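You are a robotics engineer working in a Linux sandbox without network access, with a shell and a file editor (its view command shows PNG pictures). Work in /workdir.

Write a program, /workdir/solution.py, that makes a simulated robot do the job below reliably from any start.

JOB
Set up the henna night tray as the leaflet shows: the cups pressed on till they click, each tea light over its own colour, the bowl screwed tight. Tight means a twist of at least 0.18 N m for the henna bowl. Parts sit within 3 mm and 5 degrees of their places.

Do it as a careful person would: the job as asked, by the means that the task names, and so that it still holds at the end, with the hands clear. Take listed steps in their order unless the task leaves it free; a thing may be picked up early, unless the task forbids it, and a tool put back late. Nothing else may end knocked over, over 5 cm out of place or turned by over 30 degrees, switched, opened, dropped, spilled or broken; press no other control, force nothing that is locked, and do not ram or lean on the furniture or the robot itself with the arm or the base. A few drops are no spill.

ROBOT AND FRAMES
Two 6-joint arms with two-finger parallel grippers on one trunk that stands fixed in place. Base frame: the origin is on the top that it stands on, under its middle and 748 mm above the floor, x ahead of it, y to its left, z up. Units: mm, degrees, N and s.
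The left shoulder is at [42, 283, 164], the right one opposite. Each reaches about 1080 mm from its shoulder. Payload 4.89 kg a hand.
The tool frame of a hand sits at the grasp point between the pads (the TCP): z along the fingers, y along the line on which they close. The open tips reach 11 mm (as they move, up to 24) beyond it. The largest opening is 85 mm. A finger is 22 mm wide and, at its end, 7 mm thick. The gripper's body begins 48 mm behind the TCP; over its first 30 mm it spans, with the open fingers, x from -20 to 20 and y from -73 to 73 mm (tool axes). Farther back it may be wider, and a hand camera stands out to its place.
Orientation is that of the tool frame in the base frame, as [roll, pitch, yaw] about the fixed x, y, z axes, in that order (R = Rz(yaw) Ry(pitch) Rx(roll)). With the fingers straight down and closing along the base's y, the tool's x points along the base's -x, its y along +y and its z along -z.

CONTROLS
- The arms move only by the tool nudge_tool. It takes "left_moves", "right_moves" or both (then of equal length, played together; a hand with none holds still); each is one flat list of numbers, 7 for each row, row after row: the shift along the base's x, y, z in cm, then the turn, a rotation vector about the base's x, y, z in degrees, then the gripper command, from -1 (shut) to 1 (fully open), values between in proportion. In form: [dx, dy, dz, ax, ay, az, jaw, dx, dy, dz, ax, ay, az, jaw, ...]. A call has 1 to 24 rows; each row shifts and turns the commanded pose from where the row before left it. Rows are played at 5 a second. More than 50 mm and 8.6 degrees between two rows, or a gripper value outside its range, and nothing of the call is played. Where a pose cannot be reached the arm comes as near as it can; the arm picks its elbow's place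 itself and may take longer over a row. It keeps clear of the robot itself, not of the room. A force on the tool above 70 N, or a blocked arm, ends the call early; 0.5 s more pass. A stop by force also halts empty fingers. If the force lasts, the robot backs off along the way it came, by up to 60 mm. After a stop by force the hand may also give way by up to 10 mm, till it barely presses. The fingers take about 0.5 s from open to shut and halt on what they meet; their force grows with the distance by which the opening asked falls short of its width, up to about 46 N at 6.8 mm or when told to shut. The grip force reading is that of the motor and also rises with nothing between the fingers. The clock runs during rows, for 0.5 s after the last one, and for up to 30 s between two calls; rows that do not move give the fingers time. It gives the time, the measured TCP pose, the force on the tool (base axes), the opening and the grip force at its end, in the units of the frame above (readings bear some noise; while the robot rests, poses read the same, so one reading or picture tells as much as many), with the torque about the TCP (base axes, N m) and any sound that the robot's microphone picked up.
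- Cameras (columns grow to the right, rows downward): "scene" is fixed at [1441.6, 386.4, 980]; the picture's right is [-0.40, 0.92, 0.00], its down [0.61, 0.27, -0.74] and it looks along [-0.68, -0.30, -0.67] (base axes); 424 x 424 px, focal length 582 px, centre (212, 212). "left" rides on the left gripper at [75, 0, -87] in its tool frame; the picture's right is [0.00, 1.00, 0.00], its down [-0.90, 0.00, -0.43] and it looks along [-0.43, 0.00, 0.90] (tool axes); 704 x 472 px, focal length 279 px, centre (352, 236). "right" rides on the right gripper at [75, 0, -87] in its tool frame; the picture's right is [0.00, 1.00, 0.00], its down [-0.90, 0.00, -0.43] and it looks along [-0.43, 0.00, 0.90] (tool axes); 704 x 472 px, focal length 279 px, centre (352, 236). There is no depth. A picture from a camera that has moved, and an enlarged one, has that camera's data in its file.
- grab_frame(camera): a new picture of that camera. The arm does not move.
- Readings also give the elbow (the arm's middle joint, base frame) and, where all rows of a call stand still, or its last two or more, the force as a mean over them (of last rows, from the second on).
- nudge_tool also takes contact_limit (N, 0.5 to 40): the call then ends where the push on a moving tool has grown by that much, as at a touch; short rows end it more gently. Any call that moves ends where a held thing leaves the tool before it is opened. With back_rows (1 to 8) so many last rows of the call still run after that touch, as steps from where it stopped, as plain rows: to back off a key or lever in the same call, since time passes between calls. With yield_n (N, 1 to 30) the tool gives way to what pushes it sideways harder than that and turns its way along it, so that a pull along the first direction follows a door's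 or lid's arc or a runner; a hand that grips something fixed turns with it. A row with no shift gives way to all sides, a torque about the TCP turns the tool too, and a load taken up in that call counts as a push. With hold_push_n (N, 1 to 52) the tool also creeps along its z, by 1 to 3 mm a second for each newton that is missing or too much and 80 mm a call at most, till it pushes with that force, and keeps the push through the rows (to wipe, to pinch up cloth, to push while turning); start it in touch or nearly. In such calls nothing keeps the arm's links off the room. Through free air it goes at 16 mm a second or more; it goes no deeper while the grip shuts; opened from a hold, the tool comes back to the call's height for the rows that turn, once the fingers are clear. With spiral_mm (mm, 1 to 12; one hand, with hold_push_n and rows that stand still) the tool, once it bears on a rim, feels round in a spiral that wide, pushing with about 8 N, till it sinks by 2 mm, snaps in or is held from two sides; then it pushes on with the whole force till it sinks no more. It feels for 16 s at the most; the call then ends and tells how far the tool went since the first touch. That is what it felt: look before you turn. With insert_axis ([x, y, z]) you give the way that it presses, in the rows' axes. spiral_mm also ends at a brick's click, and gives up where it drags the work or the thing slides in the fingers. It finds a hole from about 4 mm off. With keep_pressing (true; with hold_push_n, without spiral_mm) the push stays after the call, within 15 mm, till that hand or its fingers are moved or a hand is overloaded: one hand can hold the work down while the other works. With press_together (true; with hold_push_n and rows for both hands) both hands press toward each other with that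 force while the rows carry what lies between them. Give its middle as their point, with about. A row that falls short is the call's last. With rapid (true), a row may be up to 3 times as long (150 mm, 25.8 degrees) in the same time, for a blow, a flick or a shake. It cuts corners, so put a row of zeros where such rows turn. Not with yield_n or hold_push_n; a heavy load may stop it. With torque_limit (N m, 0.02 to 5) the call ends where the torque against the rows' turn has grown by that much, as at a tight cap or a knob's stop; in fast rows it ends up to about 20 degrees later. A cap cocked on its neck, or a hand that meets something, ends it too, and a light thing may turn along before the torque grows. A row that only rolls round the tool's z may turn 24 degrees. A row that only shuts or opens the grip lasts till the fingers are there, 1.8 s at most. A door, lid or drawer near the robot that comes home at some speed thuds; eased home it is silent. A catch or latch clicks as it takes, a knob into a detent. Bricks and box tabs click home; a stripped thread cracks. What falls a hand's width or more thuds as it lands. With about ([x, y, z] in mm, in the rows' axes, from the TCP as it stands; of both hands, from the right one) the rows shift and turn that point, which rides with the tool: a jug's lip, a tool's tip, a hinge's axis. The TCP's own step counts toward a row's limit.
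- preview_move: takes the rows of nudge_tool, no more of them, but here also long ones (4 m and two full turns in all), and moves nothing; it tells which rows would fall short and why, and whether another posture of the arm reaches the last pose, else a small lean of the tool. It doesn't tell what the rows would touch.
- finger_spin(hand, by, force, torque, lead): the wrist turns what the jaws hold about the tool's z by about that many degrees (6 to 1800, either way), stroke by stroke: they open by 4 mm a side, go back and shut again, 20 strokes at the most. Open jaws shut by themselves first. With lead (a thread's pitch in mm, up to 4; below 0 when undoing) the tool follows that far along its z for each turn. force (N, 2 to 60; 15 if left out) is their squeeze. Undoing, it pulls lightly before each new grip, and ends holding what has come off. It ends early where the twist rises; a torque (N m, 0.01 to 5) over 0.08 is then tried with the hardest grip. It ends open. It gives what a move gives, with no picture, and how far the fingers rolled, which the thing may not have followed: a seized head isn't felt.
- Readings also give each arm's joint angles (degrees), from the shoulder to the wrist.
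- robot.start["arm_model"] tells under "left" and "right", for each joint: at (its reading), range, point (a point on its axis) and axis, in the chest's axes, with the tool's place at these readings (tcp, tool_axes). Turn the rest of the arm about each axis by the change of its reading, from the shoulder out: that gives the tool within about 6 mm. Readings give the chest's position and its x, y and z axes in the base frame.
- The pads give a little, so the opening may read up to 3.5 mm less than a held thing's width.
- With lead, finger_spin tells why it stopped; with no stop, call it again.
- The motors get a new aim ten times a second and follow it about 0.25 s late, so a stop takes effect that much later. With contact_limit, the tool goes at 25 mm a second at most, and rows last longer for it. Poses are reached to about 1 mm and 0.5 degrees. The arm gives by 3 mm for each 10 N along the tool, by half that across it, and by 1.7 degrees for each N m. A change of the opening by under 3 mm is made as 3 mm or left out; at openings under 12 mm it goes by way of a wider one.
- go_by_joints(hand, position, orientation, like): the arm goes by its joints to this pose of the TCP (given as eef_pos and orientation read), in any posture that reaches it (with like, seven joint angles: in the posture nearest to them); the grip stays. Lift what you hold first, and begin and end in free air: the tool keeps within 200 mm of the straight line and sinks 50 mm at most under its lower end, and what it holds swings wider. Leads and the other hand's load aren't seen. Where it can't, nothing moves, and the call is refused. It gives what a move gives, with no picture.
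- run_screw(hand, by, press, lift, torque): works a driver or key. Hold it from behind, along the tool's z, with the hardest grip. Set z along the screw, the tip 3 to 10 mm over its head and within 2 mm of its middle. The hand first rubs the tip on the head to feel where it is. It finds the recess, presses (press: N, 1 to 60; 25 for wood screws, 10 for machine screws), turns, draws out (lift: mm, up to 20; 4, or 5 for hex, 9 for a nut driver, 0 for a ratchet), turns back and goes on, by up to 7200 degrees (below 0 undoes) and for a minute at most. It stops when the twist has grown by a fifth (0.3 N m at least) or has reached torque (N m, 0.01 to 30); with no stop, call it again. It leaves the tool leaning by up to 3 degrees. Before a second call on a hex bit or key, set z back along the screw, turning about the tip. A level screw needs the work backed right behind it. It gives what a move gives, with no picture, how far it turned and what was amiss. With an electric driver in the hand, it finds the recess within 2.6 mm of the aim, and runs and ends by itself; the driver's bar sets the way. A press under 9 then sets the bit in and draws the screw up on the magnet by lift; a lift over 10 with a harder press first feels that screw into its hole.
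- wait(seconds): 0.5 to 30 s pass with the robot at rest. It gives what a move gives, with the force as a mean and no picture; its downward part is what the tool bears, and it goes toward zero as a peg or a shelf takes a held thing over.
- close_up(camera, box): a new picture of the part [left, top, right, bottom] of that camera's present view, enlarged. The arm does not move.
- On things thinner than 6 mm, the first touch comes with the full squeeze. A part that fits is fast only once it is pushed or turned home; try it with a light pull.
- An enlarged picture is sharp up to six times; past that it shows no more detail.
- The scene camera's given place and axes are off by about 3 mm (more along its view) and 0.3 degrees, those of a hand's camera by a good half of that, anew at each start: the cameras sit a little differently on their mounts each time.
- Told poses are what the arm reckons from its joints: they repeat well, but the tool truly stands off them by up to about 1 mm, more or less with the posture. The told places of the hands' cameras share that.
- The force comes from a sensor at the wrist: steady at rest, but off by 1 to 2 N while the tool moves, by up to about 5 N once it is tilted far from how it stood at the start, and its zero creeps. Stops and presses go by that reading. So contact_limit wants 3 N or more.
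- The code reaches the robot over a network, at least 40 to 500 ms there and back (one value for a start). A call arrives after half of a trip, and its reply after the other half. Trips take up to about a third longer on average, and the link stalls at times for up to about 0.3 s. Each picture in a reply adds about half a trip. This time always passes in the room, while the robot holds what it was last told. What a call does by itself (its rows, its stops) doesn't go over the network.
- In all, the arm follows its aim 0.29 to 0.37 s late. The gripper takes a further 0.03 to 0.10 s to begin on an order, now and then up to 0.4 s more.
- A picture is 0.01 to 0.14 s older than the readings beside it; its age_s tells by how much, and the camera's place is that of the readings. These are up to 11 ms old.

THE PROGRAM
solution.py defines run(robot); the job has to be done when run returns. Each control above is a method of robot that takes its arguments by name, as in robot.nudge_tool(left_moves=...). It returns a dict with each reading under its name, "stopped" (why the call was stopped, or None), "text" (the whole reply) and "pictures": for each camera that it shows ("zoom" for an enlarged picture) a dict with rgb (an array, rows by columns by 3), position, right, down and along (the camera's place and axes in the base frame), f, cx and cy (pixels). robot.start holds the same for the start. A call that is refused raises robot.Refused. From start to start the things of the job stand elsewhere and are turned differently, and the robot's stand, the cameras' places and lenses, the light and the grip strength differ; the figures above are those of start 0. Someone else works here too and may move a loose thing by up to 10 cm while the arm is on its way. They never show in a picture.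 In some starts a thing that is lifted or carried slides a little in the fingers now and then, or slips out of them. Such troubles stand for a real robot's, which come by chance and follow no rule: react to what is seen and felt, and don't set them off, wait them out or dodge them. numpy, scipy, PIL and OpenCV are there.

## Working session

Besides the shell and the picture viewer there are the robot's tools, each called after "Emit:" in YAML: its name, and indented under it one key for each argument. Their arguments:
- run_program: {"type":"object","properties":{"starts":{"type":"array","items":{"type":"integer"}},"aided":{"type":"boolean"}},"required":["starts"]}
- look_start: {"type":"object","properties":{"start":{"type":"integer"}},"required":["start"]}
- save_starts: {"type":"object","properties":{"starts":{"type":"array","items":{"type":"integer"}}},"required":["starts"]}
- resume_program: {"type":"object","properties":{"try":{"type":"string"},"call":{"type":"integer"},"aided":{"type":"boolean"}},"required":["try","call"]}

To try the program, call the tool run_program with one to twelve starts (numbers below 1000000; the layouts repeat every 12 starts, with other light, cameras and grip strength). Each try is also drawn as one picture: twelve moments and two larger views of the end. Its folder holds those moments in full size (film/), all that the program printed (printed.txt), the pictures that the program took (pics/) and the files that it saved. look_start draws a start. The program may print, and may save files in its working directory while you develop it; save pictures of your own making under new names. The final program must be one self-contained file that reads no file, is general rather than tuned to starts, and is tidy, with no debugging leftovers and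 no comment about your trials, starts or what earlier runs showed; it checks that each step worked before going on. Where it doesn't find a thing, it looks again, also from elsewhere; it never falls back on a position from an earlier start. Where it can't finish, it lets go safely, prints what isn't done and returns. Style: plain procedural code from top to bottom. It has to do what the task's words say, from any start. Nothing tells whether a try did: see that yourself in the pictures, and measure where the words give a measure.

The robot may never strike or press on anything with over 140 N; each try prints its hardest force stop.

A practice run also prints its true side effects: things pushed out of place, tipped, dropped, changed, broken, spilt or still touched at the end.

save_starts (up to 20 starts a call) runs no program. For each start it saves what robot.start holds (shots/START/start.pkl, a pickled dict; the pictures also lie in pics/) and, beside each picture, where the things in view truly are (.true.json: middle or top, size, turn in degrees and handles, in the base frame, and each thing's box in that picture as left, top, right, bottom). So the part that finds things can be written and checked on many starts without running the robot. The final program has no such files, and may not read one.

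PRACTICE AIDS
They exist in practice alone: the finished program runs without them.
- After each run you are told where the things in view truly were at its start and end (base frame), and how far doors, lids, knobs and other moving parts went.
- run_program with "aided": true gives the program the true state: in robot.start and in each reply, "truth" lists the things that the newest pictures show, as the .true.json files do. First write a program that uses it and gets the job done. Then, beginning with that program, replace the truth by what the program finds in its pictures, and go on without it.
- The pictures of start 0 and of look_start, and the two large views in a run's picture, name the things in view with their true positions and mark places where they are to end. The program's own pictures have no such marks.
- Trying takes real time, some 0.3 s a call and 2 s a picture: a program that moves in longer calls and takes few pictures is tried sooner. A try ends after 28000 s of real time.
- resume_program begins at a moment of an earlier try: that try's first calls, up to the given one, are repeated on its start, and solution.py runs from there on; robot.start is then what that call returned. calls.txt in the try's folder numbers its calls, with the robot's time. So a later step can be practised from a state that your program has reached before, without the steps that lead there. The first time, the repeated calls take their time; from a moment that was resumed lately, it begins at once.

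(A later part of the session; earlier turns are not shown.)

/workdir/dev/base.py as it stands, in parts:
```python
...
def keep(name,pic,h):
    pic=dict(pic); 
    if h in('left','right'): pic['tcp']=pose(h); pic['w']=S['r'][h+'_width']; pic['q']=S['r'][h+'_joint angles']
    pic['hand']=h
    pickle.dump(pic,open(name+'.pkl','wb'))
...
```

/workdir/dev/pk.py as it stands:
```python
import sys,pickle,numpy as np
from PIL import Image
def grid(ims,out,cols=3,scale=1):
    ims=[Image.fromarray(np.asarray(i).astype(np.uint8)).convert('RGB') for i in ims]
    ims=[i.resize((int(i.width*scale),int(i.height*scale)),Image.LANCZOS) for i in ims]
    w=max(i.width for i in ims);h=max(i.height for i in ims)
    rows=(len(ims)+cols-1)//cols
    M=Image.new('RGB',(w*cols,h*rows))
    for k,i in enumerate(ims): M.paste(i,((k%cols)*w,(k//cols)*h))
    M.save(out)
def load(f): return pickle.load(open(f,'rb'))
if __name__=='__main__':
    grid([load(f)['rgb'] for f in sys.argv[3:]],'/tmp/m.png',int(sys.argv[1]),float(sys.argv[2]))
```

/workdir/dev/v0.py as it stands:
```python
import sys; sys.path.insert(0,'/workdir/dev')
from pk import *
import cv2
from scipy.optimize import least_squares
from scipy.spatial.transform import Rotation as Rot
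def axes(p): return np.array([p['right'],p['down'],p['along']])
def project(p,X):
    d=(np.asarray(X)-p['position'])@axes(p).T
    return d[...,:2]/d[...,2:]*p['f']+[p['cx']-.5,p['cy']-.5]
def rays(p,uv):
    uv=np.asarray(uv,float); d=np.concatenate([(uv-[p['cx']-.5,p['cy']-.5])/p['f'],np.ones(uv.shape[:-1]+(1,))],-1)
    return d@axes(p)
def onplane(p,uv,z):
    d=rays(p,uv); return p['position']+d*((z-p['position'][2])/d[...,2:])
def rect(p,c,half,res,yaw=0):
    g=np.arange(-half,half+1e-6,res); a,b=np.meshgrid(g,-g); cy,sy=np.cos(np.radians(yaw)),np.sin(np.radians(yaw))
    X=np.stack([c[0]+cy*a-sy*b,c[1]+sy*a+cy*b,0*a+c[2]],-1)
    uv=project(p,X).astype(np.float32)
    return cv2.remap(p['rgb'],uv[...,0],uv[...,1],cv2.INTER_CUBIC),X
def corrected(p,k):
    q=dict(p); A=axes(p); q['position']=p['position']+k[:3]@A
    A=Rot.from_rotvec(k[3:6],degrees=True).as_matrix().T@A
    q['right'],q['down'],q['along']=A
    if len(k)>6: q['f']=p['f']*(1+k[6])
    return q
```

```bash
cd /workdir; d=$(ls -d runs/*15|tail -1); echo $d; grep -v -e ^view -e ^show $d/log.txt | cut -c1-330
```

```text
runs/005_start15
taken dict_keys(['stopped', 'text', 'taken', 'truth', 'pictures']) [408.6  24.1 347.4] [1.1e-03 1.0e+00 1.0e-04] [ 4.298e-01 -4.000e-04 -9.029e-01]
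 6.2 right [483.2, 23.8, 260.1] [180.0, 0.0, -180.0] F [0.6, -0.2, 0.2] M [0.03, 0.09, 0.01] w 85.2 0.1 None []
taken dict_keys(['stopped', 'text', 'taken', 'truth', 'pictures']) [408.6  24.1 347.4] [1.1e-03 1.0e+00 1.0e-04] [ 4.298e-01 -5.000e-04 -9.029e-01]
 7.4 right [483.2, 23.8, 260.1] [180.0, 0.0, -180.0] F [0.5, -0.1, 0.3] M [0.01, 0.08, 0.01] w 85.2 0.0 None []
taken dict_keys(['stopped', 'text', 'taken', 'truth', 'pictures']) [408.6  24.1 347.4] [1.1e-03 1.0e+00 1.0e-04] [ 4.298e-01 -4.000e-04 -9.029e-01]
 8.6 right [483.2, 23.8, 260.1] [180.0, 0.0, -180.0] F [0.4, -0.2, 0.4] M [0.03, 0.07, 0.01] w 85.2 0.1 None []
touch85 48.9 right [584.1, 23.8, 9.4] [-179.8, -0.2, 179.8] F [0.6, 0.0, 1.1] M [0.03, 0.1, 0.02] w 85.2 0.0 stopped in row 23 (right hand): the force on the tool changed by as much as was asked; the commanded pose now lies on the row's line, as far along as the tool got ["stopped in row 23 (right hand): the force on the tool ch
up 49.8 right [583.6, 23.4, 39.5] [-179.8, -0.1, 179.8] F [0.2, 0.5, 0.3] M [-0.07, 0.04, 0.01] w 85.2 0.1 None []
touch60 56.1 right [584.1, 24.3, 17.3] [-179.9, 0.0, 179.8] F [-0.3, 0.4, 1.3] M [-0.06, 0.02, 0.03] w 60.0 0.1 stopped in row 18 (right hand): the force on the tool changed by as much as was asked; the commanded pose now lies on the row's line, as far along as the tool got ["stopped in row 18 (right hand): the force on the tool
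up 57.0 right [583.8, 24.2, 39.7] [-179.9, 0.0, 179.8] F [0.1, 0.4, 0.1] M [-0.06, 0.03, 0.01] w 60.0 0.2 None []
touch40 63.0 right [584.4, 23.6, 20.8] [-179.9, 0.0, 179.8] F [0.2, 0.3, 1.1] M [-0.02, 0.03, 0.0] w 40.1 0.7 stopped in row 16 (right hand): the force on the tool changed by as much as was asked; the commanded pose now lies on the row's line, as far along as the tool got ["stopped in row 16 (right hand): the force on the tool c
up 63.9 right [583.7, 24.3, 40.4] [-179.9, 0.0, 179.8] F [-0.1, 0.6, -0.1] M [-0.09, -0.01, -0.01] w 40.1 0.1 None []
touch20 69.4 right [584.2, 23.9, 22.4] [-179.9, 0.0, 179.8] F [0.2, 0.2, 0.7] M [-0.02, 0.02, 0.01] w 19.9 0.0 stopped in row 14 (right hand): the force on the tool changed by as much as was asked; the commanded pose now lies on the row's line, as far along as the tool got ["stopped in row 14 (right hand): the force on the tool 
up 70.4 right [583.8, 23.8, 40.1] [-179.9, 0.0, 179.8] F [0.0, 0.3, -0.2] M [-0.05, 0.01, 0.0] w 19.9 0.1 None []
touch0 75.9 right [584.1, 24.2, 22.1] [-179.9, 0.0, 179.8] F [0.0, 0.0, 1.3] M [0.0, -0.01, 0.01] w 0.0 31.3 stopped in row 14 (right hand): the force on the tool changed by as much as was asked; the commanded pose now lies on the row's line, as far along as the tool got ["stopped in row 14 (right hand): the force on the tool ch
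up 76.9 right [583.9, 23.9, 39.8] [-179.9, 0.0, 179.8] F [0.1, 0.7, -0.2] M [-0.09, 0.03, -0.02] w 0.0 31.4 None []
taken dict_keys(['stopped', 'text', 'taken', 'truth', 'pictures']) [408.9  23.9 347.4] [ 8.e-04  1.e+00 -8.e-04] [ 0.4289 -0.0011 -0.9034]
 86.6 left [483.4, 25.0, 259.9] [180.0, 0.0, -180.0] F [-0.4, 0.2, 0.5] M [-0.03, -0.06, -0.01] w 85.2 0.1 None []
taken dict_keys(['stopped', 'text', 'taken', 'truth', 'pictures']) [408.9  23.9 347.4] [ 8.e-04  1.e+00 -7.e-04] [ 0.4288 -0.001  -0.9034]
 87.8 left [483.4, 24.9, 259.9] [180.0, 0.0, -180.0] F [0.0, 0.1, 0.1] M [-0.01, -0.01, -0.01] w 85.2 0.1 None []
taken dict_keys(['stopped', 'text', 'taken', 'truth', 'pictures']) [408.9  23.9 347.4] [ 8.e-04  1.e+00 -7.e-04] [ 0.4288 -0.001  -0.9034]
 89.0 left [483.4, 24.9, 259.9] [180.0, 0.0, -180.0] F [-0.2, 0.2, 0.4] M [-0.03, -0.02, -0.01] w 85.2 0.0 None []
touch85 129.8 left [583.8, 23.4, 8.8] [179.9, -0.3, -179.8] F [-0.1, -0.4, 1.1] M [0.1, 0.02, -0.01] w 85.2 0.1 stopped in row 24 (left hand): the force on the tool changed by as much as was asked; the commanded pose now lies on the row's line, as far along as the tool got ["stopped in row 24 (left hand): the force on the tool c
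up 130.7 left [584.4, 24.4, 39.7] [179.9, -0.3, -179.8] F [-0.8, -0.7, -0.3] M [0.13, -0.11, -0.01] w 85.2 0.0 None []
touch60 137.1 left [583.2, 23.8, 16.9] [179.9, -0.3, 179.7] F [-1.1, -0.3, 2.8] M [0.05, -0.01, -0.03] w 60.5 0.2 stopped in row 18 (left hand): the force on the tool changed by as much as was asked; the commanded pose now lies on the row's line, as far along as the tool got ["stopped in row 18 (left hand): the force on the tool
up 138.0 left [584.2, 24.0, 39.8] [179.9, -0.2, 179.7] F [-0.1, -1.0, -0.1] M [0.15, -0.01, -0.01] w 60.5 0.1 None []
touch40 143.8 left [583.9, 24.3, 20.4] [179.9, -0.2, 179.7] F [0.0, -0.3, 0.6] M [0.07, -0.01, -0.02] w 40.3 0.1 stopped in row 15 (left hand): the force on the tool changed by as much as was asked; the commanded pose now lies on the row's line, as far along as the tool got ["stopped in row 15 (left hand): the force on the tool 
up 144.8 left [584.1, 24.1, 40.4] [179.9, -0.2, 179.7] F [-0.1, -1.0, -0.1] M [0.17, 0.0, -0.03] w 40.3 0.1 None []
touch20 150.5 left [584.3, 24.0, 22.4] [179.9, -0.2, 179.7] F [-0.5, 0.4, 1.6] M [-0.04, -0.09, 0.01] w 20.4 0.1 stopped in row 15 (left hand): the force on the tool changed by as much as was asked; the commanded pose now lies on the row's line, as far along as the tool got ["stopped in row 15 (left hand): the force on the tool 
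up 151.4 left [584.1, 23.9, 39.7] [179.9, -0.2, 179.7] F [-0.8, -0.3, -0.5] M [0.08, -0.1, -0.01] w 20.4 0.0 None []
touch0 157.1 left [583.8, 23.8, 22.2] [179.9, -0.2, 179.7] F [-0.2, -0.3, 1.7] M [0.06, -0.04, 0.01] w 0.0 30.1 stopped in row 15 (left hand): the force on the tool changed by as much as was asked; the commanded pose now lies on the row's line, as far along as the tool got ["stopped in row 15 (left hand): the force on the tool c
up 158.0 left [584.0, 23.6, 40.1] [179.9, -0.1, 179.7] F [-0.4, -0.4, -0.8] M [0.09, -0.07, -0.01] w 0.0 30.2 None []
cup 166.7 right [374.8, -335.8, 36.1] [-179.8, -0.1, 179.8] F [0.5, 0.5, 0.8] M [-0.06, 0.07, 0.03] w 68.4 0.0 None []
grip 168.5 right [374.7, -335.8, 36.2] [-179.8, -0.1, 179.8] F [0.4, 0.7, 0.4] M [-0.1, 0.05, 0.03] w 48.5 41.8 None []
lift 171.3 right [375.3, -334.9, 280.0] [-179.8, -0.1, 179.8] F [0.1, 0.2, -0.7] M [-0.01, 0.02, 0.0] w 48.5 42.0 None []
put 189.8 right [376.8, -334.6, 36.0] [-179.9, 0.2, -179.8] F [0.4, 0.5, 0.5] M [-0.1, 0.06, 0.03] w 48.5 41.4 stopped in row 6 (right hand): the force on the tool changed by as much as was asked; the commanded pose now lies on the row's line, as far along as the tool got ["stopped in row 6 (right hand): the force on the tool ch
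light 197.5 right [535.2, -250.8, 32.5] [179.9, -0.4, -179.8] F [0.4, 0.0, 0.7] M [0.0, 0.06, 0.02] w 58.1 0.1 None []
grip 199.3 right [535.1, -250.7, 32.9] [179.8, -0.3, 179.9] F [0.2, 0.3, 0.8] M [-0.03, 0.04, 0.0] w 36.0 37.1 None []
lift 202.1 right [534.6, -250.9, 279.5] [179.8, -0.4, 179.9] F [-0.1, 0.1, -0.1] M [-0.02, -0.01, 0.01] w 36.0 38.1 None []
put 218.8 right [535.0, -250.9, 33.1] [179.9, -0.2, -179.6] F [0.4, 0.5, 1.1] M [-0.08, 0.02, 0.02] w 36.0 37.3 stopped in row 6 (right hand): the force on the tool changed by as much as was asked; the commanded pose now lies on the row's line, as far along as the tool got ["stopped in row 6 (right hand): the force on the tool c
lid 225.7 right [583.5, -172.4, 48.5] [-179.9, 0.3, 179.9] F [0.1, 0.4, 0.7] M [-0.05, 0.01, 0.03] w 34.3 0.1 None []
grip 226.8 right [583.1, -172.0, 48.2] [-179.9, 0.3, 179.9] F [0.0, 0.4, 0.8] M [-0.04, -0.01, 0.01] w 0.0 31.0 None []
lift 229.7 right [582.9, -172.2, 280.1] [-179.9, 0.3, 179.9] F [0.2, 0.5, -0.3] M [-0.08, 0.02, -0.01] w 0.0 30.3 None []
put 246.5 right [583.5, -171.7, 44.5] [179.9, -0.2, 179.9] F [-0.1, 0.2, 0.5] M [-0.03, 0.0, 0.03] w 0.0 31.1 None []
pillar 257.0 left [478.8, 399.2, 73.6] [179.9, 0.0, 179.8] F [0.0, 0.0, 0.6] M [0.02, 0.0, 0.0] w 50.4 0.1 None []
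grip 258.8 left [479.2, 399.2, 74.3] [179.9, 0.0, 179.8] F [0.3, -0.8, 0.5] M [0.14, 0.06, 0.0] w 33.6 41.7 None []
lift 261.4 left [479.4, 399.8, 280.0] [179.9, 0.0, 179.8] F [-0.8, 0.1, -0.7] M [0.01, -0.11, -0.02] w 33.6 41.4 None []
put 279.9 left [479.3, 398.9, 74.3] [179.8, -0.1, -179.9] F [-0.6, -0.5, 1.5] M [0.1, -0.07, 0.01] w 33.6 41.5 stopped in row 6 (left hand): the force on the tool changed by as much as was asked; the commanded pose now lies on the row's line, as far along as the tool got ["stopped in row 6 (left hand): the force on the tool chan
carrier 287.0 left [545.2, 280.7, 31.5] [-179.9, -0.1, 163.2] F [-0.6, -0.3, 0.6] M [0.05, -0.07, 0.01] w 47.5 0.1 None []
grip 288.8 left [545.0, 280.6, 31.3] [-179.9, 0.0, 163.2] F [-0.7, -0.2, 0.5] M [0.03, -0.09, 0.01] w 28.3 41.7 None []
lift 291.6 left [544.3, 280.7, 280.6] [-179.9, 0.0, 163.2] F [0.6, -0.5, -0.5] M [0.1, 0.09, -0.01] w 28.3 41.5 None []
put 308.8 left [545.4, 281.2, 31.7] [-179.9, -0.2, 162.7] F [0.0, -0.2, 1.2] M [-0.07, -0.02, 0.0] w 28.3 41.9 stopped in row 6 (left hand): the force on the tool changed by as much as was asked; the commanded pose now lies on the row's line, as far along as the tool got ["stopped in row 6 (left hand): the force on the tool chan
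bowl 315.9 left [603.7, 389.2, 45.8] [-179.8, -0.1, 179.9] F [0.0, -0.1, 0.7] M [0.04, 0.02, 0.0] w 75.6 0.0 None []
grip 317.9 left [603.5, 389.2, 45.9] [-179.8, -0.1, 179.9] F [-0.4, -0.4, 0.5] M [0.07, -0.04, 0.01] w 54.7 42.2 None []
lift 320.8 left [604.5, 388.5, 279.9] [-179.7, -0.1, 179.9] F [0.3, -0.2, -0.8] M [0.04, 0.05, -0.01] w 54.7 41.3 None []
put 338.3 left [604.1, 388.6, 46.1] [-179.9, -0.3, -179.7] F [-0.1, -0.1, 1.5] M [0.03, 0.0, 0.02] w 54.5 40.6 stopped in row 6 (left hand): the force on the tool changed by as much as was asked; the commanded pose now lies on the row's line, as far along as the tool got ["stopped in row 6 (left hand): the force on the tool chan
henna cone 346.6 left [393.3, 247.4, 117.6] [179.8, 0.0, -90.2] F [0.1, -0.4, 0.3] M [0.08, 0.02, -0.02] w 42.7 0.1 None []
grip 347.9 left [393.4, 247.4, 117.9] [179.8, 0.0, -90.2] F [0.0, -0.3, 0.9] M [0.08, 0.0, -0.01] w 22.3 42.0 None []
lift 350.1 left [393.9, 246.6, 280.1] [179.8, -0.1, -90.2] F [-0.3, -0.3, -0.1] M [0.07, -0.03, 0.0] w 22.3 42.1 None []
put 368.2 left [394.1, 246.4, 117.6] [-179.9, 0.2, -89.9] F [-1.1, -0.2, 0.5] M [0.05, -0.13, -0.01] w 22.3 41.9 stopped in row 6 (left hand): the force on the tool changed by as much as was asked; the commanded pose now lies on the row's line, as far along as the tool got ["stopped in row 6 (left hand): the force on the tool ch
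real 302.09674763679504
```

```bash
cd /workdir; grep -m1 touch85 runs/005_start15/log.txt | cut -c 250-; ./py dev/pk.py 3 0.9 runs/005_start15/{cup_side0,cup_side1,cup_in,pillar_side0,pillar_side1,pillar_in,carrier_side0,carrier_side1,light_side1,bowl_side0,bowl_side1,light_in,henna\ cone_side0,henna\ cone_in,carrier_in}.pkl
```

```text
 along as the tool got ["stopped in row 23 (right hand): the force on the tool changed by as much as was asked; the commanded pose now lies on the row's line, as far along as the tool got"]
```

View /tmp/m.png

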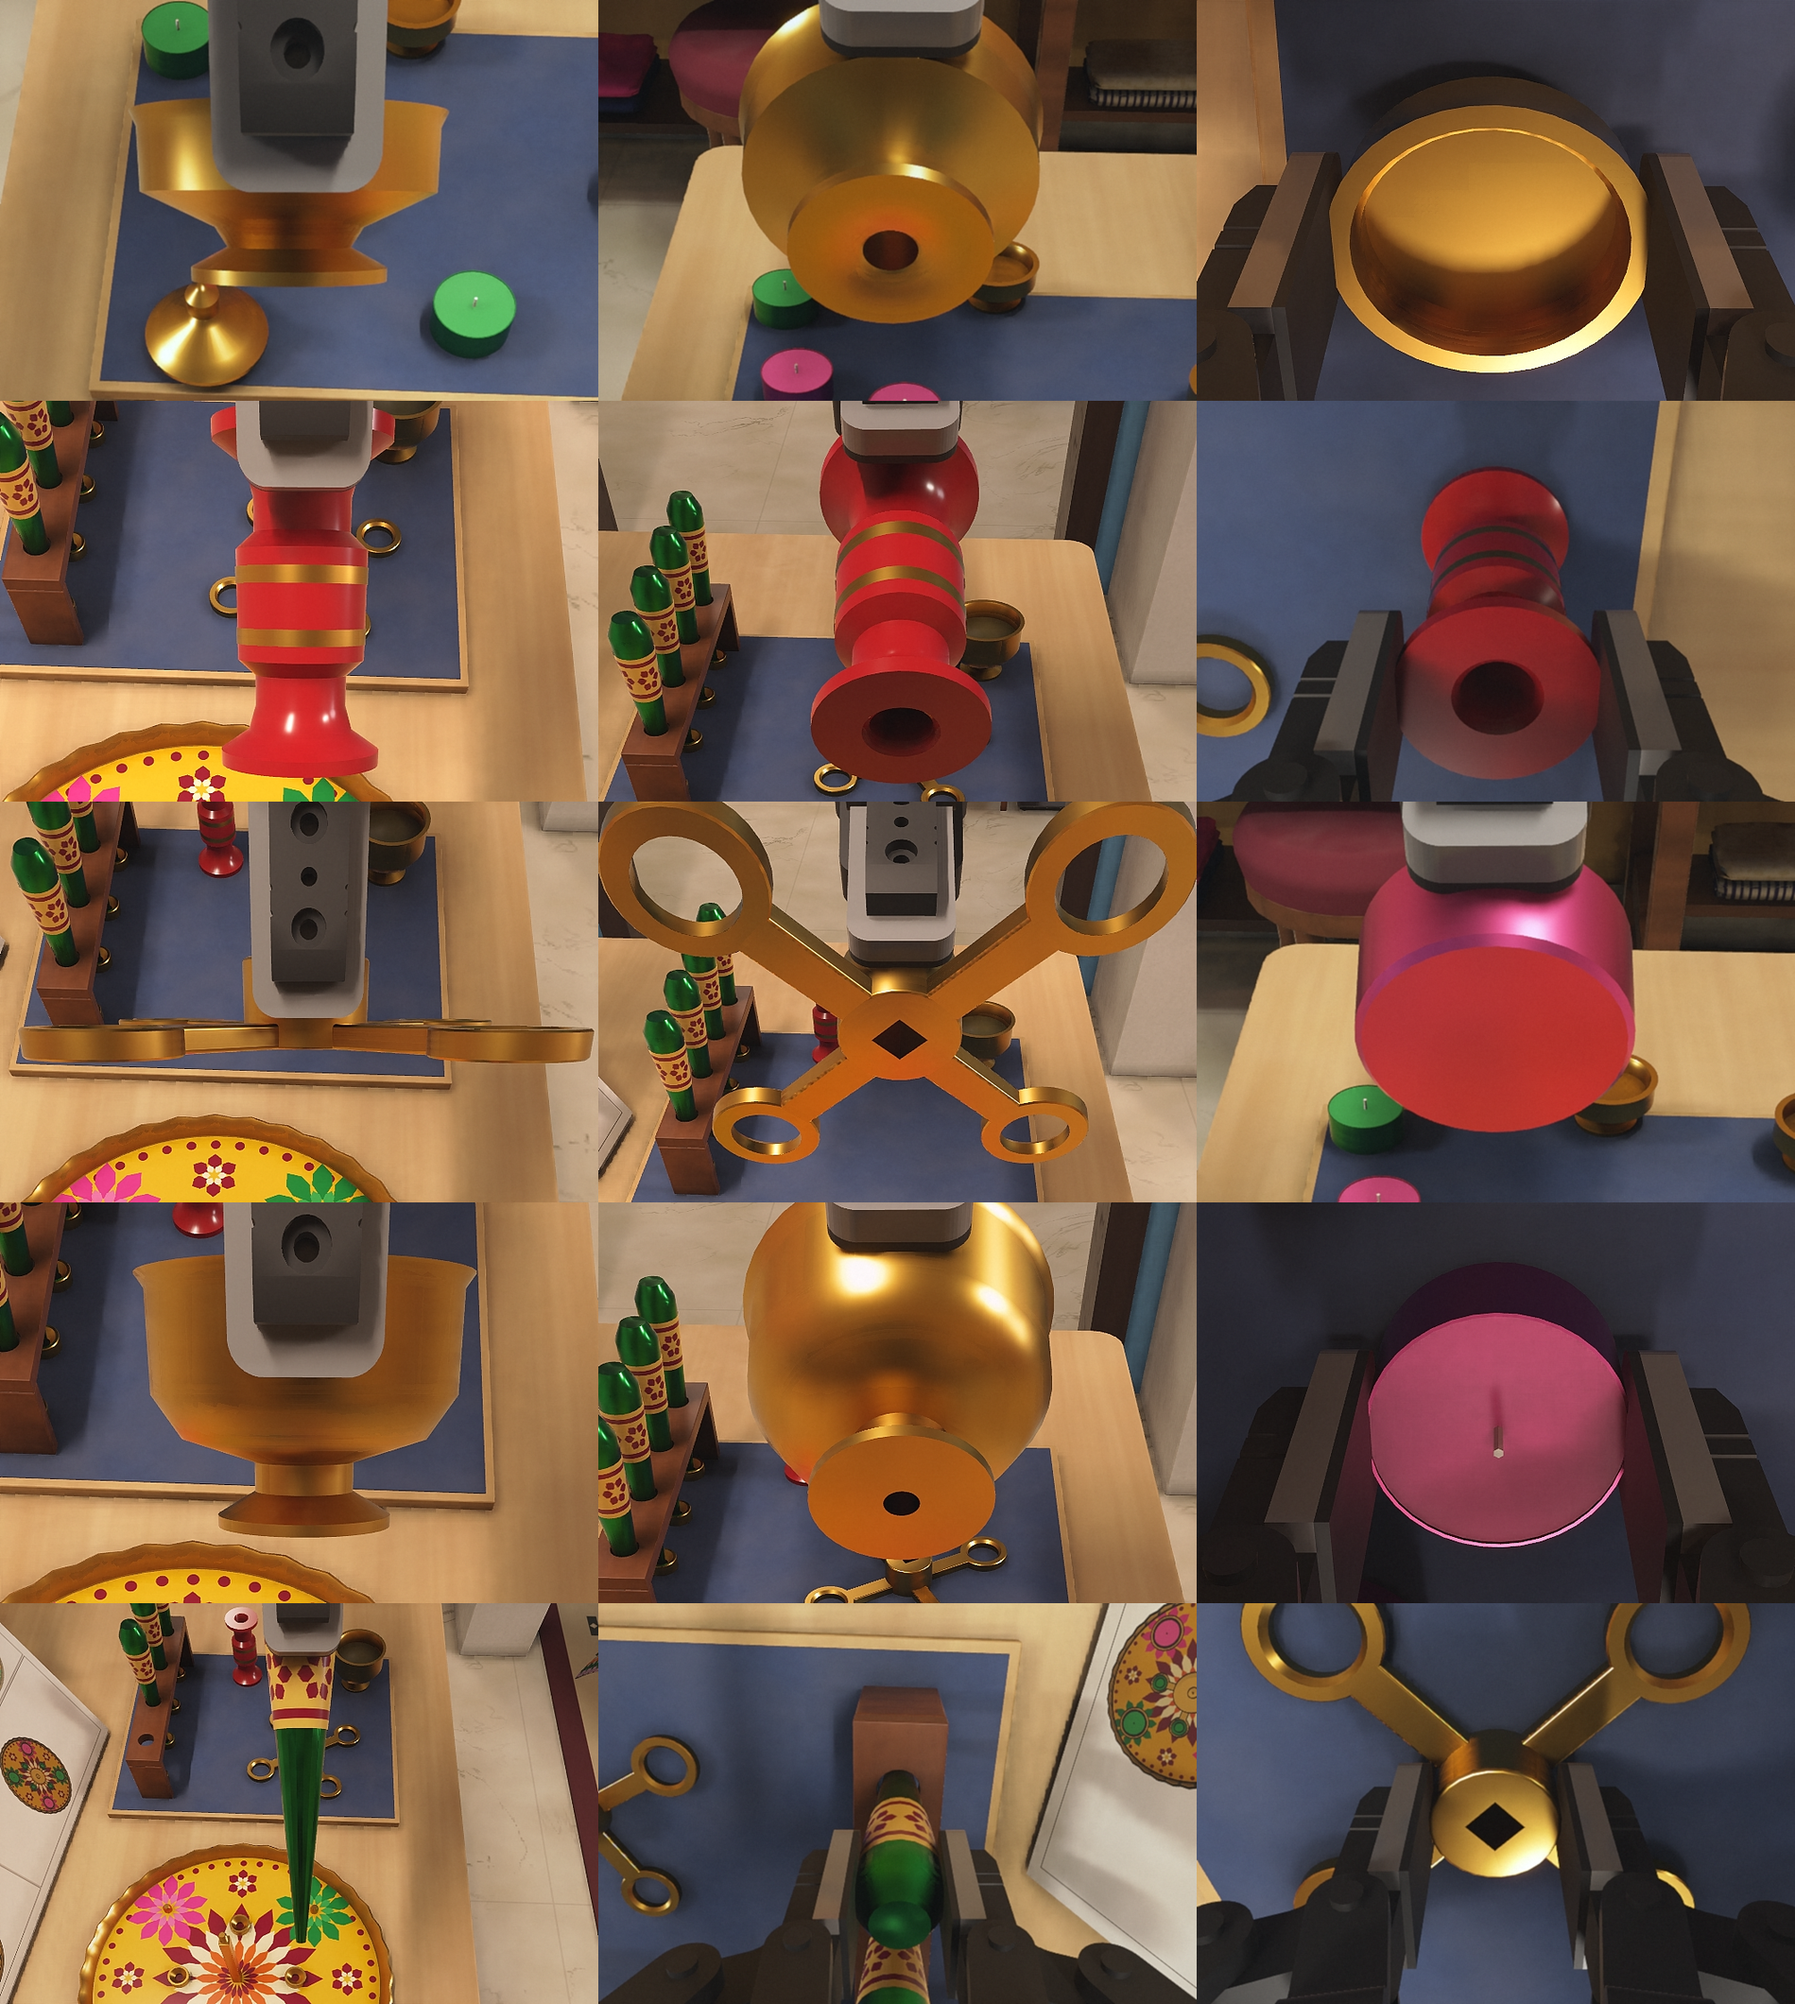

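```bash
cd /workdir; cat > /tmp/a.py <<'E'
from v0 import *
d='runs/005_start15/'
def side(p,base,ax,W,H,res,z0=-5):
    v=base-p['position']; e=np.cross(v,ax); e/=np.linalg.norm(e)
    a,b=np.meshgrid(np.arange(-W,W+1e-6,res),np.arange(H,z0-1e-6,-res))
    uv=project(p,base+a[...,None]*e+b[...,None]*ax).astype(np.float32)
    im=cv2.remap(p['rgb'],uv[...,0],uv[...,1],cv2.INTER_CUBIC)
    n=int(round(5/res))
    im[::n,::3]=255; im[::3,::n]=255
    for z in range(0,int(H),10): cv2.putText(im,str(z),(0,int((H-z)/res)),0,.5,(0,255,255),1)
    return im
ims=[]
for n,off,W,H,res in [('cup',35.2,30,45,.1),('bowl',44.9,30,45,.1),('pillar',73.3,35,65,.125),('henna cone',116.9,50,125,.25),('carrier',30.3,30,45,.1)]:
    p=load(d+n+'_side0.pkl'); t,R=load(d+n+'_pose0.pk')
    ims.append(side(p,t+R[:,2]*off,-R[:,2],W,H,res))
import json
j=json.load(open('runs/002_start11/pics/012_zoom.json')); j={k:np.array(v) for k,v in j.items()}; j['rgb']=np.array(Image.open('runs/002_start11/pics/012_zoom.png').convert('RGB'))
ims.append(side(j,np.array([589,-89,5.]),np.array([0,0,1.]),40,50,.125,-20))
grid(ims,'/tmp/m.png',3)
E
./py /tmp/a.py
```

```text
(no output)
```

View /tmp/m.png

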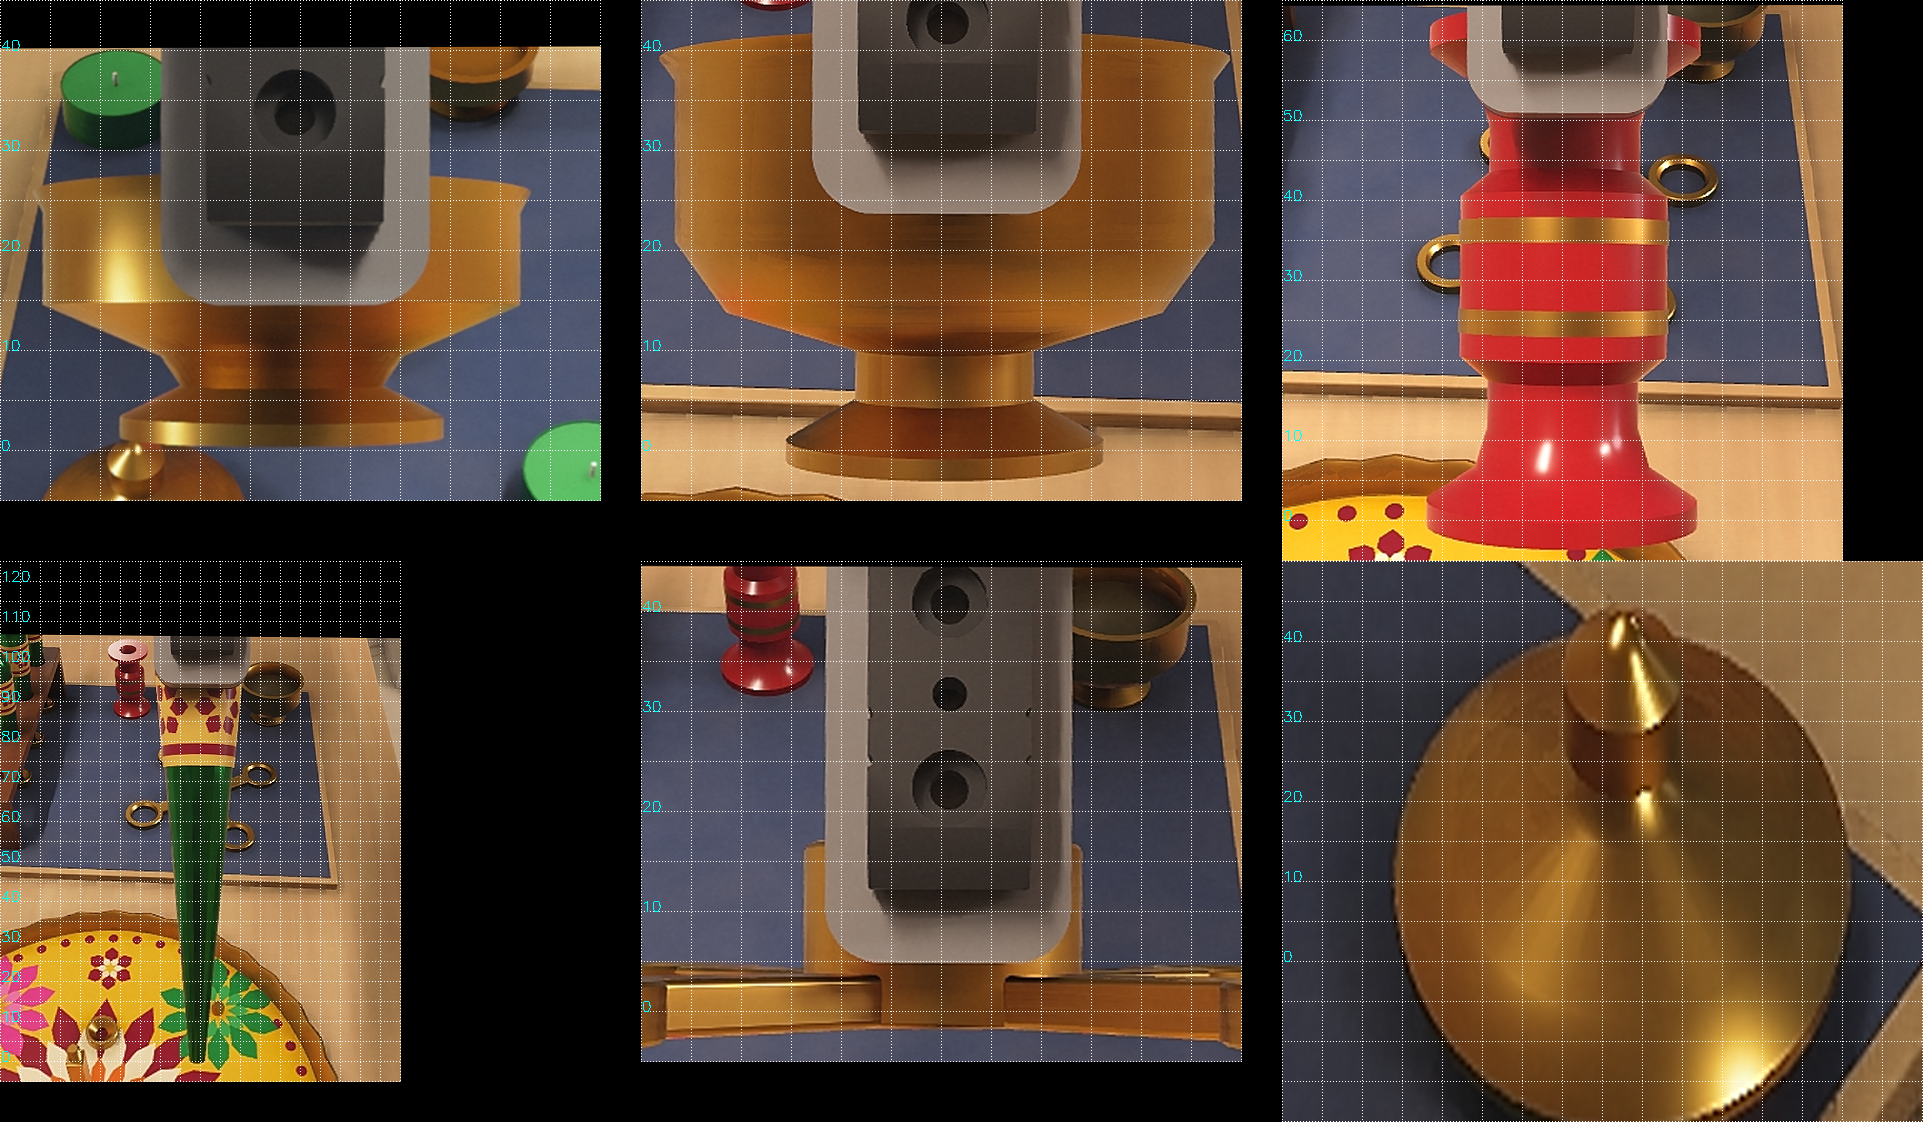

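```bash
cd /workdir; cat >> dev/v0.py <<'E'
import json
def loadpng(f):
    j=json.load(open(f[:-4]+'.json')); j={k:np.array(v) for k,v in j.items()}; j['rgb']=np.array(Image.open(f).convert('RGB')); return j
E
cat > /tmp/a.py <<'E'
from v0 import *
p=loadpng('runs/002_start11/pics/002_zoom.png')
BL,BR,K=onplane(p,np.array([[222,557],[595,343],[104,460]])/1.5,-3+1)
u=(BR-BL)/np.linalg.norm(BR-BL); b=np.cross([0,0,1],u)
print(BL,BR,K,np.linalg.norm(BR-BL),(K-BL)@u,(K-BL)@b,np.degrees(np.arctan2(u[1],u[0])))
for B,uv in((BL,[37,207]),(BR,[474,47])):
    d=rays(p,np.array(uv)/1.5); t=(B-p['position'])@u/(d@u); X=p['position']+t*d; print((X-B)@b,X[2]-B[2])
print((BL+BR)/2-[351,-63,0], ((BL+BR)/2-[351,-63,0])@u,((BL+BR)/2-[351,-63,0])@b)
ims=[]
for s in [0,1,14,15,4,5,6,7,8,21,10,11]:
    p=loadpng(f'shots/{s}/pics/000_scene.png'); t=json.load(open(f'shots/{s}/pics/000_scene.true.json'))['things'][0]
    c=np.array(t['centre']); c[2]-=47
    im,X=rect(p,c,560,2.5,t['yaw'])
    for P,r in(((0,0),40),((60,420),75),((60,-420),75),((60,420),200),((60,-420),200)):
        im[np.abs(np.hypot(X[...,0]-P[0],X[...,1]-P[1])-r)<1.5]=(0,255,255)
    im[24::40,::4]=255; im[::4,24::40]=255
    ims.append(im[:330])
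grid(ims,'/tmp/m.png',4)
E
./py /tmp/a.py
```

```text
[ 426.8106667  -375.71183855   -2.        ] [152.97504554 -49.10163297  -2.        ] [ 285.59909166 -497.52984584   -2.        ] 426.2161116159199 -2.623657362974876 186.47641203735276 129.9770479485207
148.56554806712418 261.7098817216329
148.6939236978544 263.47871779630475
[ -61.10714388 -149.40673576   -2.        ] -75.23050186275255 142.8174615115535
```

View /tmp/m.png

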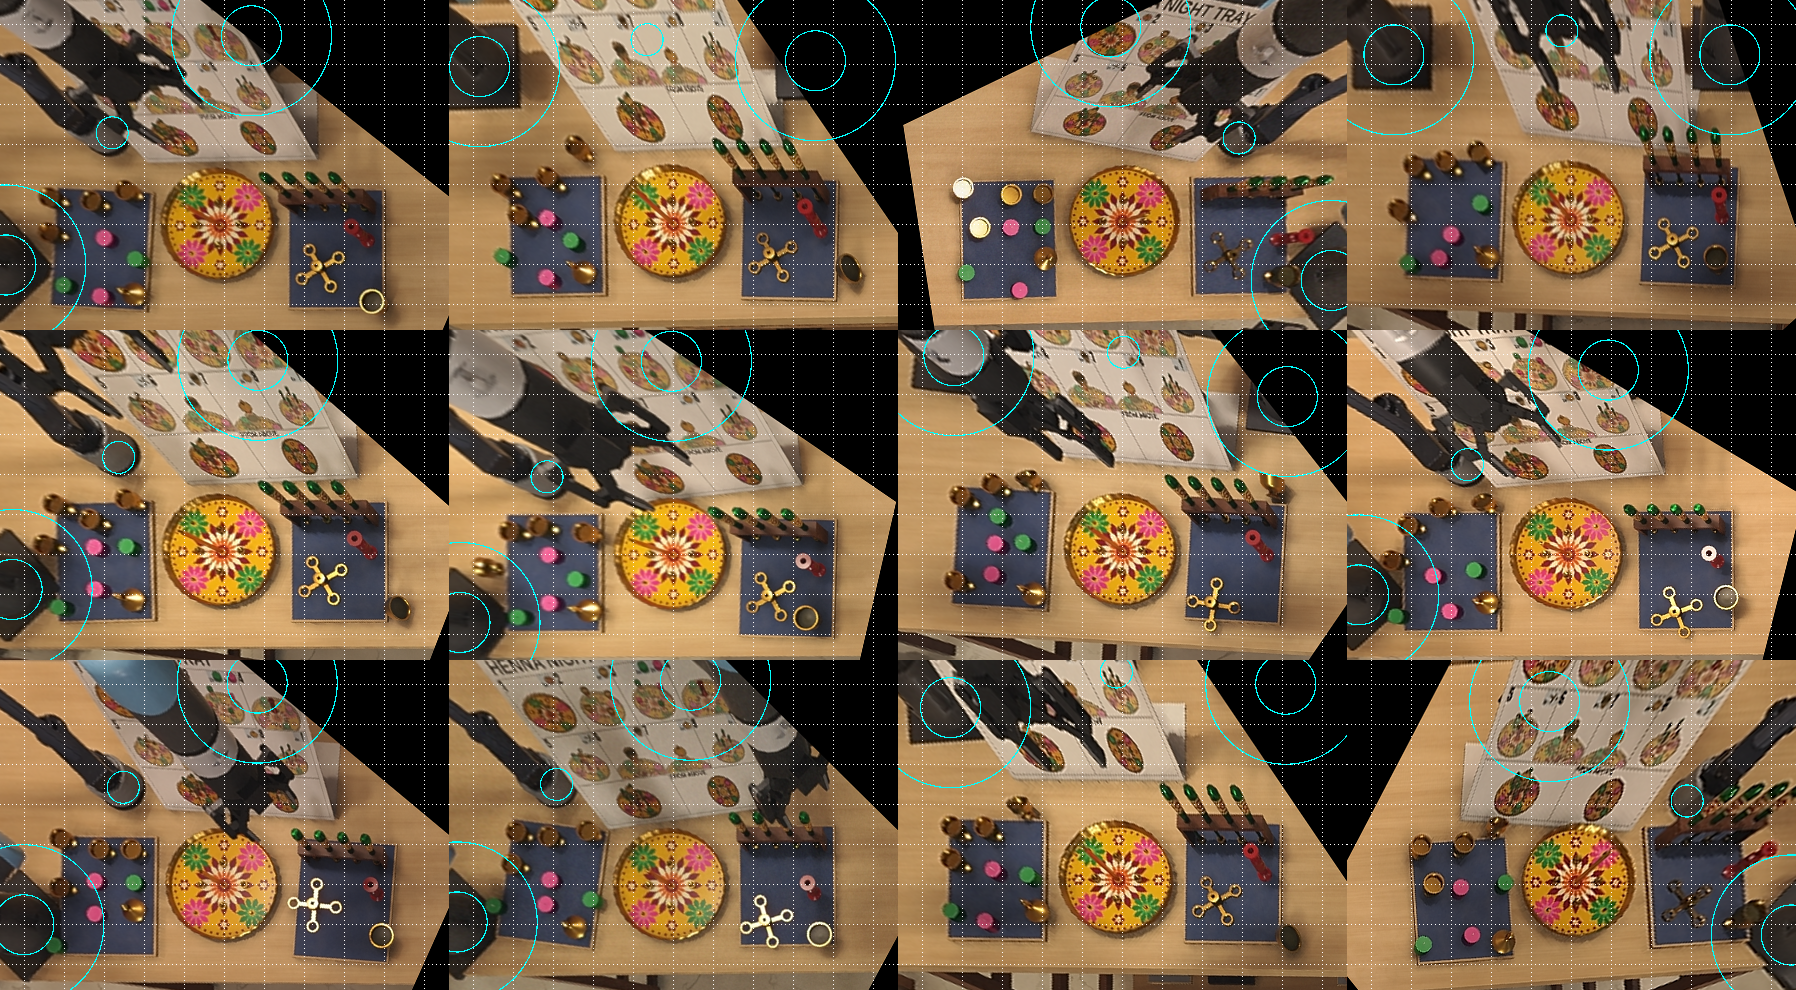

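```bash
cd /workdir; cat > /tmp/a.py <<'E'
from v0 import *
np.set_printoptions(suppress=True,linewidth=200)
d='runs/005_start15/'
def rot(v): return Rot.from_rotvec(v,degrees=True).as_matrix()
def proj(p,k,X,e=np.zeros(6)):
    A=axes(p); at=p['position']+k[:3]@A+e[:3]; A=rot(k[3:6]+e[3:]).T@A
    D=(X-at)@A.T; n=D[:,:2]/D[:,2:]; r2=(n**2).sum(1,keepdims=True)
    n=n*(1+k[6]/100+k[7]/100*r2+k[10]/100*r2*r2)*[1,1+k[11]/100]+k[8:10]/279.2
    return n*p['f']+[p['cx']-.5,p['cy']-.5]
def model(s):
    P=[];T=[]
    for i in range(48):
        if abs((i+6)%12-6)<=3:
            for a in np.arange(8)*np.pi/4:
                e=np.exp(1j*a); P.append(s[0]*np.exp(1j*np.radians(7.5*i))+s[1]*e); T.append(1j*e)
    def petals(c,n,tip,sh,hw,ph=0,keep=lambda z:True):
        for i in range(n):
            e=np.exp(2j*np.pi*(i+ph)/n)
            for a,b in ((sh-1j*hw,tip),(tip,sh+1j*hw)):
                for t in (.25,.5,.75):
                    z=c+e*(a+t*(b-a))
                    if keep(z): P.append(z); T.append(e*(b-a)/abs(b-a))
    return P,T,petals
KEEP=None
def build(s):
    global KEEP
    P,T,petals=model(s); n0=len(P)
    petals(0,16,s[2],59,s[3]); n1=len(P)
    for q in range(4):
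        petals(s[4]*np.exp(1j*np.radians(45+90*q)),10,s[5],29,s[6])
    for q in range(4): petals(s[7]*1j**q,6,s[8],11.5,s[9])
    P=np.array(P);T=np.array(T)
    if KEEP is None:
        KEEP=np.abs(P)<126
        near=np.min([np.abs(P-99*np.exp(1j*np.radians(45+90*q))) for q in range(4)],0)
        KEEP[n0:n1]&=near[n0:n1]>40; KEEP[n1:]&=np.abs(P[n1:])>76
    P=P[KEEP];T=T[KEEP]
    return np.c_[P.real,P.imag,0*P.real],np.c_[T.real,T.imag,0*P.real]
def edges(p,uv,uv2,reach):
    t=uv2-uv; t/=np.linalg.norm(t,axis=1,keepdims=True); n=np.c_[-t[:,1],t[:,0]]
    s=np.arange(-reach-1,reach+1.01,.5)
    g=cv2.GaussianBlur(p['rgb'].astype(np.float32),(0,0),.7); g=g[...,0]+g[...,1]-g[...,2]*0
    q=(uv[:,None]+s[None,:,None]*n[:,None]).astype(np.float32)
    v=cv2.remap(g,q[...,0],q[...,1],cv2.INTER_CUBIC); G=v[:,2:]-v[:,:-2]; s=s[1:-1]
    i=np.argmax(G[:,1:-1],1)+1; r=np.arange(len(i)); a,b,c=G[r,i-1],G[r,i],G[r,i+1]
    off=s[i]+.5*np.clip(.5*(a-c)/(a-2*b+c-1e-6),-1,1)
    ok=(b>12)&(b>=a)&(b>=c)&(uv>8).all(1)&(uv<[696,464]).all(1)
    return uv+off[:,None]*n,n,ok
s0=np.array([122,3,76.7,8.5,99,38,6,99,16,4.2])
for hand,dd,names in (('right',d,[f'cal_right{i}' for i in range(9)]+['fing_right85']),('left',d,[f'cal_left{i}' for i in range(9)]+['fing_left85'])):
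  V=[load(dd+n+'.pkl') for n in names]; N=len(V)
  for sig in ([1.5]*3+[.15]*3+[1,1,2,2,.5,.3],[1.5]*3+[.15]*3+[1,1,1e-3,1e-3,1e-3,1e-3]):
    x=np.r_[484,24,-3,90,np.zeros(12),s0,np.zeros(6*N)]
    def pts(x):
        P,T=build(x[16:26]); R=rot([0,0,x[3]]); return P@R.T+x[:3],T@R.T
    for reach in (5,3,1.5):
        P,T=pts(x); E=[edges(p,proj(p,x[4:16],P,x[26+6*i:32+6*i]),proj(p,x[4:16],P+T,x[26+6*i:32+6*i]),reach) for i,p in enumerate(V)]
        def res(x):
            P,T=pts(x); o=[]
            for i,(p,(q,n,ok)) in enumerate(zip(V,E)):
                r=((proj(p,x[4:16],P,x[26+6*i:32+6*i])-q)*n).sum(1)[ok]/.3
                o.append(np.sign(r)*np.sqrt(np.log1p(r*r/reach))*np.sqrt(reach))
            return np.r_[np.concatenate(o),x[4:16]/sig,(x[26:].reshape(-1,6)/([.2]*3+[.04]*3)).ravel()]
        so=least_squares(res,x,max_nfev=12); x=so.x
    print(hand,x[:4].round(2),'k',x[4:16].round(2),'shape',x[16:26].round(2),'res',np.median(np.abs(so.fun))*.3)
  print(x[26:].reshape(-1,6).round(2).T)
E
time ./py /tmp/a.py
```

```text
right [484.41  24.43  -1.64  89.7 ] k [-0.3  -0.62 -2.07 -0.06  0.12 -0.17 -0.15 -0.04 -0.05 -0.16  0.03 -0.  ] shape [121.78   3.14  76.98   9.65  98.14  38.58   7.58  98.7   15.97   5.1 ] res 0.07539586106337151
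right [484.41  24.42  -1.53  89.69] k [-0.27 -0.59 -2.3  -0.09  0.12 -0.17 -0.03  0.01 -0.   -0.    0.   -0.  ] shape [121.67   3.14  76.9    9.62  98.05  38.54   7.56  98.62  15.96   5.09] res 0.0754259634219526
[[-0.07 -0.16  0.    0.03  0.12 -0.11  0.12  0.1   0.06 -0.1 ]
 [-0.05 -0.07 -0.03  0.08  0.1  -0.    0.07  0.04 -0.1  -0.04]
 [ 0.07 -0.11  0.16  0.09 -0.07  0.17  0.03 -0.26 -0.1   0.02]
 [ 0.    0.02 -0.02 -0.01 -0.   -0.02 -0.03  0.03  0.04 -0.01]
 [-0.01  0.02 -0.01  0.01  0.01  0.02  0.   -0.02 -0.   -0.01]
 [ 0.    0.   -0.01  0.01 -0.01 -0.    0.01 -0.02 -0.01  0.01]]
left [484.01  24.09  -1.25  89.8 ] k [ 0.7   0.28  1.23 -0.05  0.16 -0.11 -0.08 -0.09 -0.02  0.17  0.07 -0.03] shape [121.69   2.92  76.52   9.4   98.07  38.26   7.25  98.64  15.75   4.76] res 0.11726353233788614
left [484.01  24.09  -1.24  89.79] k [ 0.73  0.17  1.2  -0.04  0.16 -0.11 -0.07  0.03  0.   -0.    0.   -0.  ] shape [121.65   2.92  76.5    9.4   98.04  38.24   7.24  98.61  15.74   4.76] res 0.11579271953283479
[[-0.06 -0.01 -0.04 -0.07  0.08  0.08 -0.03 -0.12  0.09  0.07]
 [ 0.09 -0.07  0.04 -0.06  0.06 -0.01  0.01 -0.    0.06 -0.12]
 [ 0.03 -0.16  0.03 -0.05  0.12 -0.04  0.13 -0.19  0.03  0.09]
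 [-0.    0.03 -0.02 -0.02 -0.02  0.   -0.01  0.01  0.07 -0.04]
 [ 0.01  0.04  0.01 -0.    0.01  0.02  0.   -0.04 -0.04  0.  ]
 [ 0.02  0.03 -0.01  0.    0.   -0.03  0.02 -0.04 -0.02  0.01]]
real	0m37.984s
user	0m37.291s
sys	0m0.410s
```

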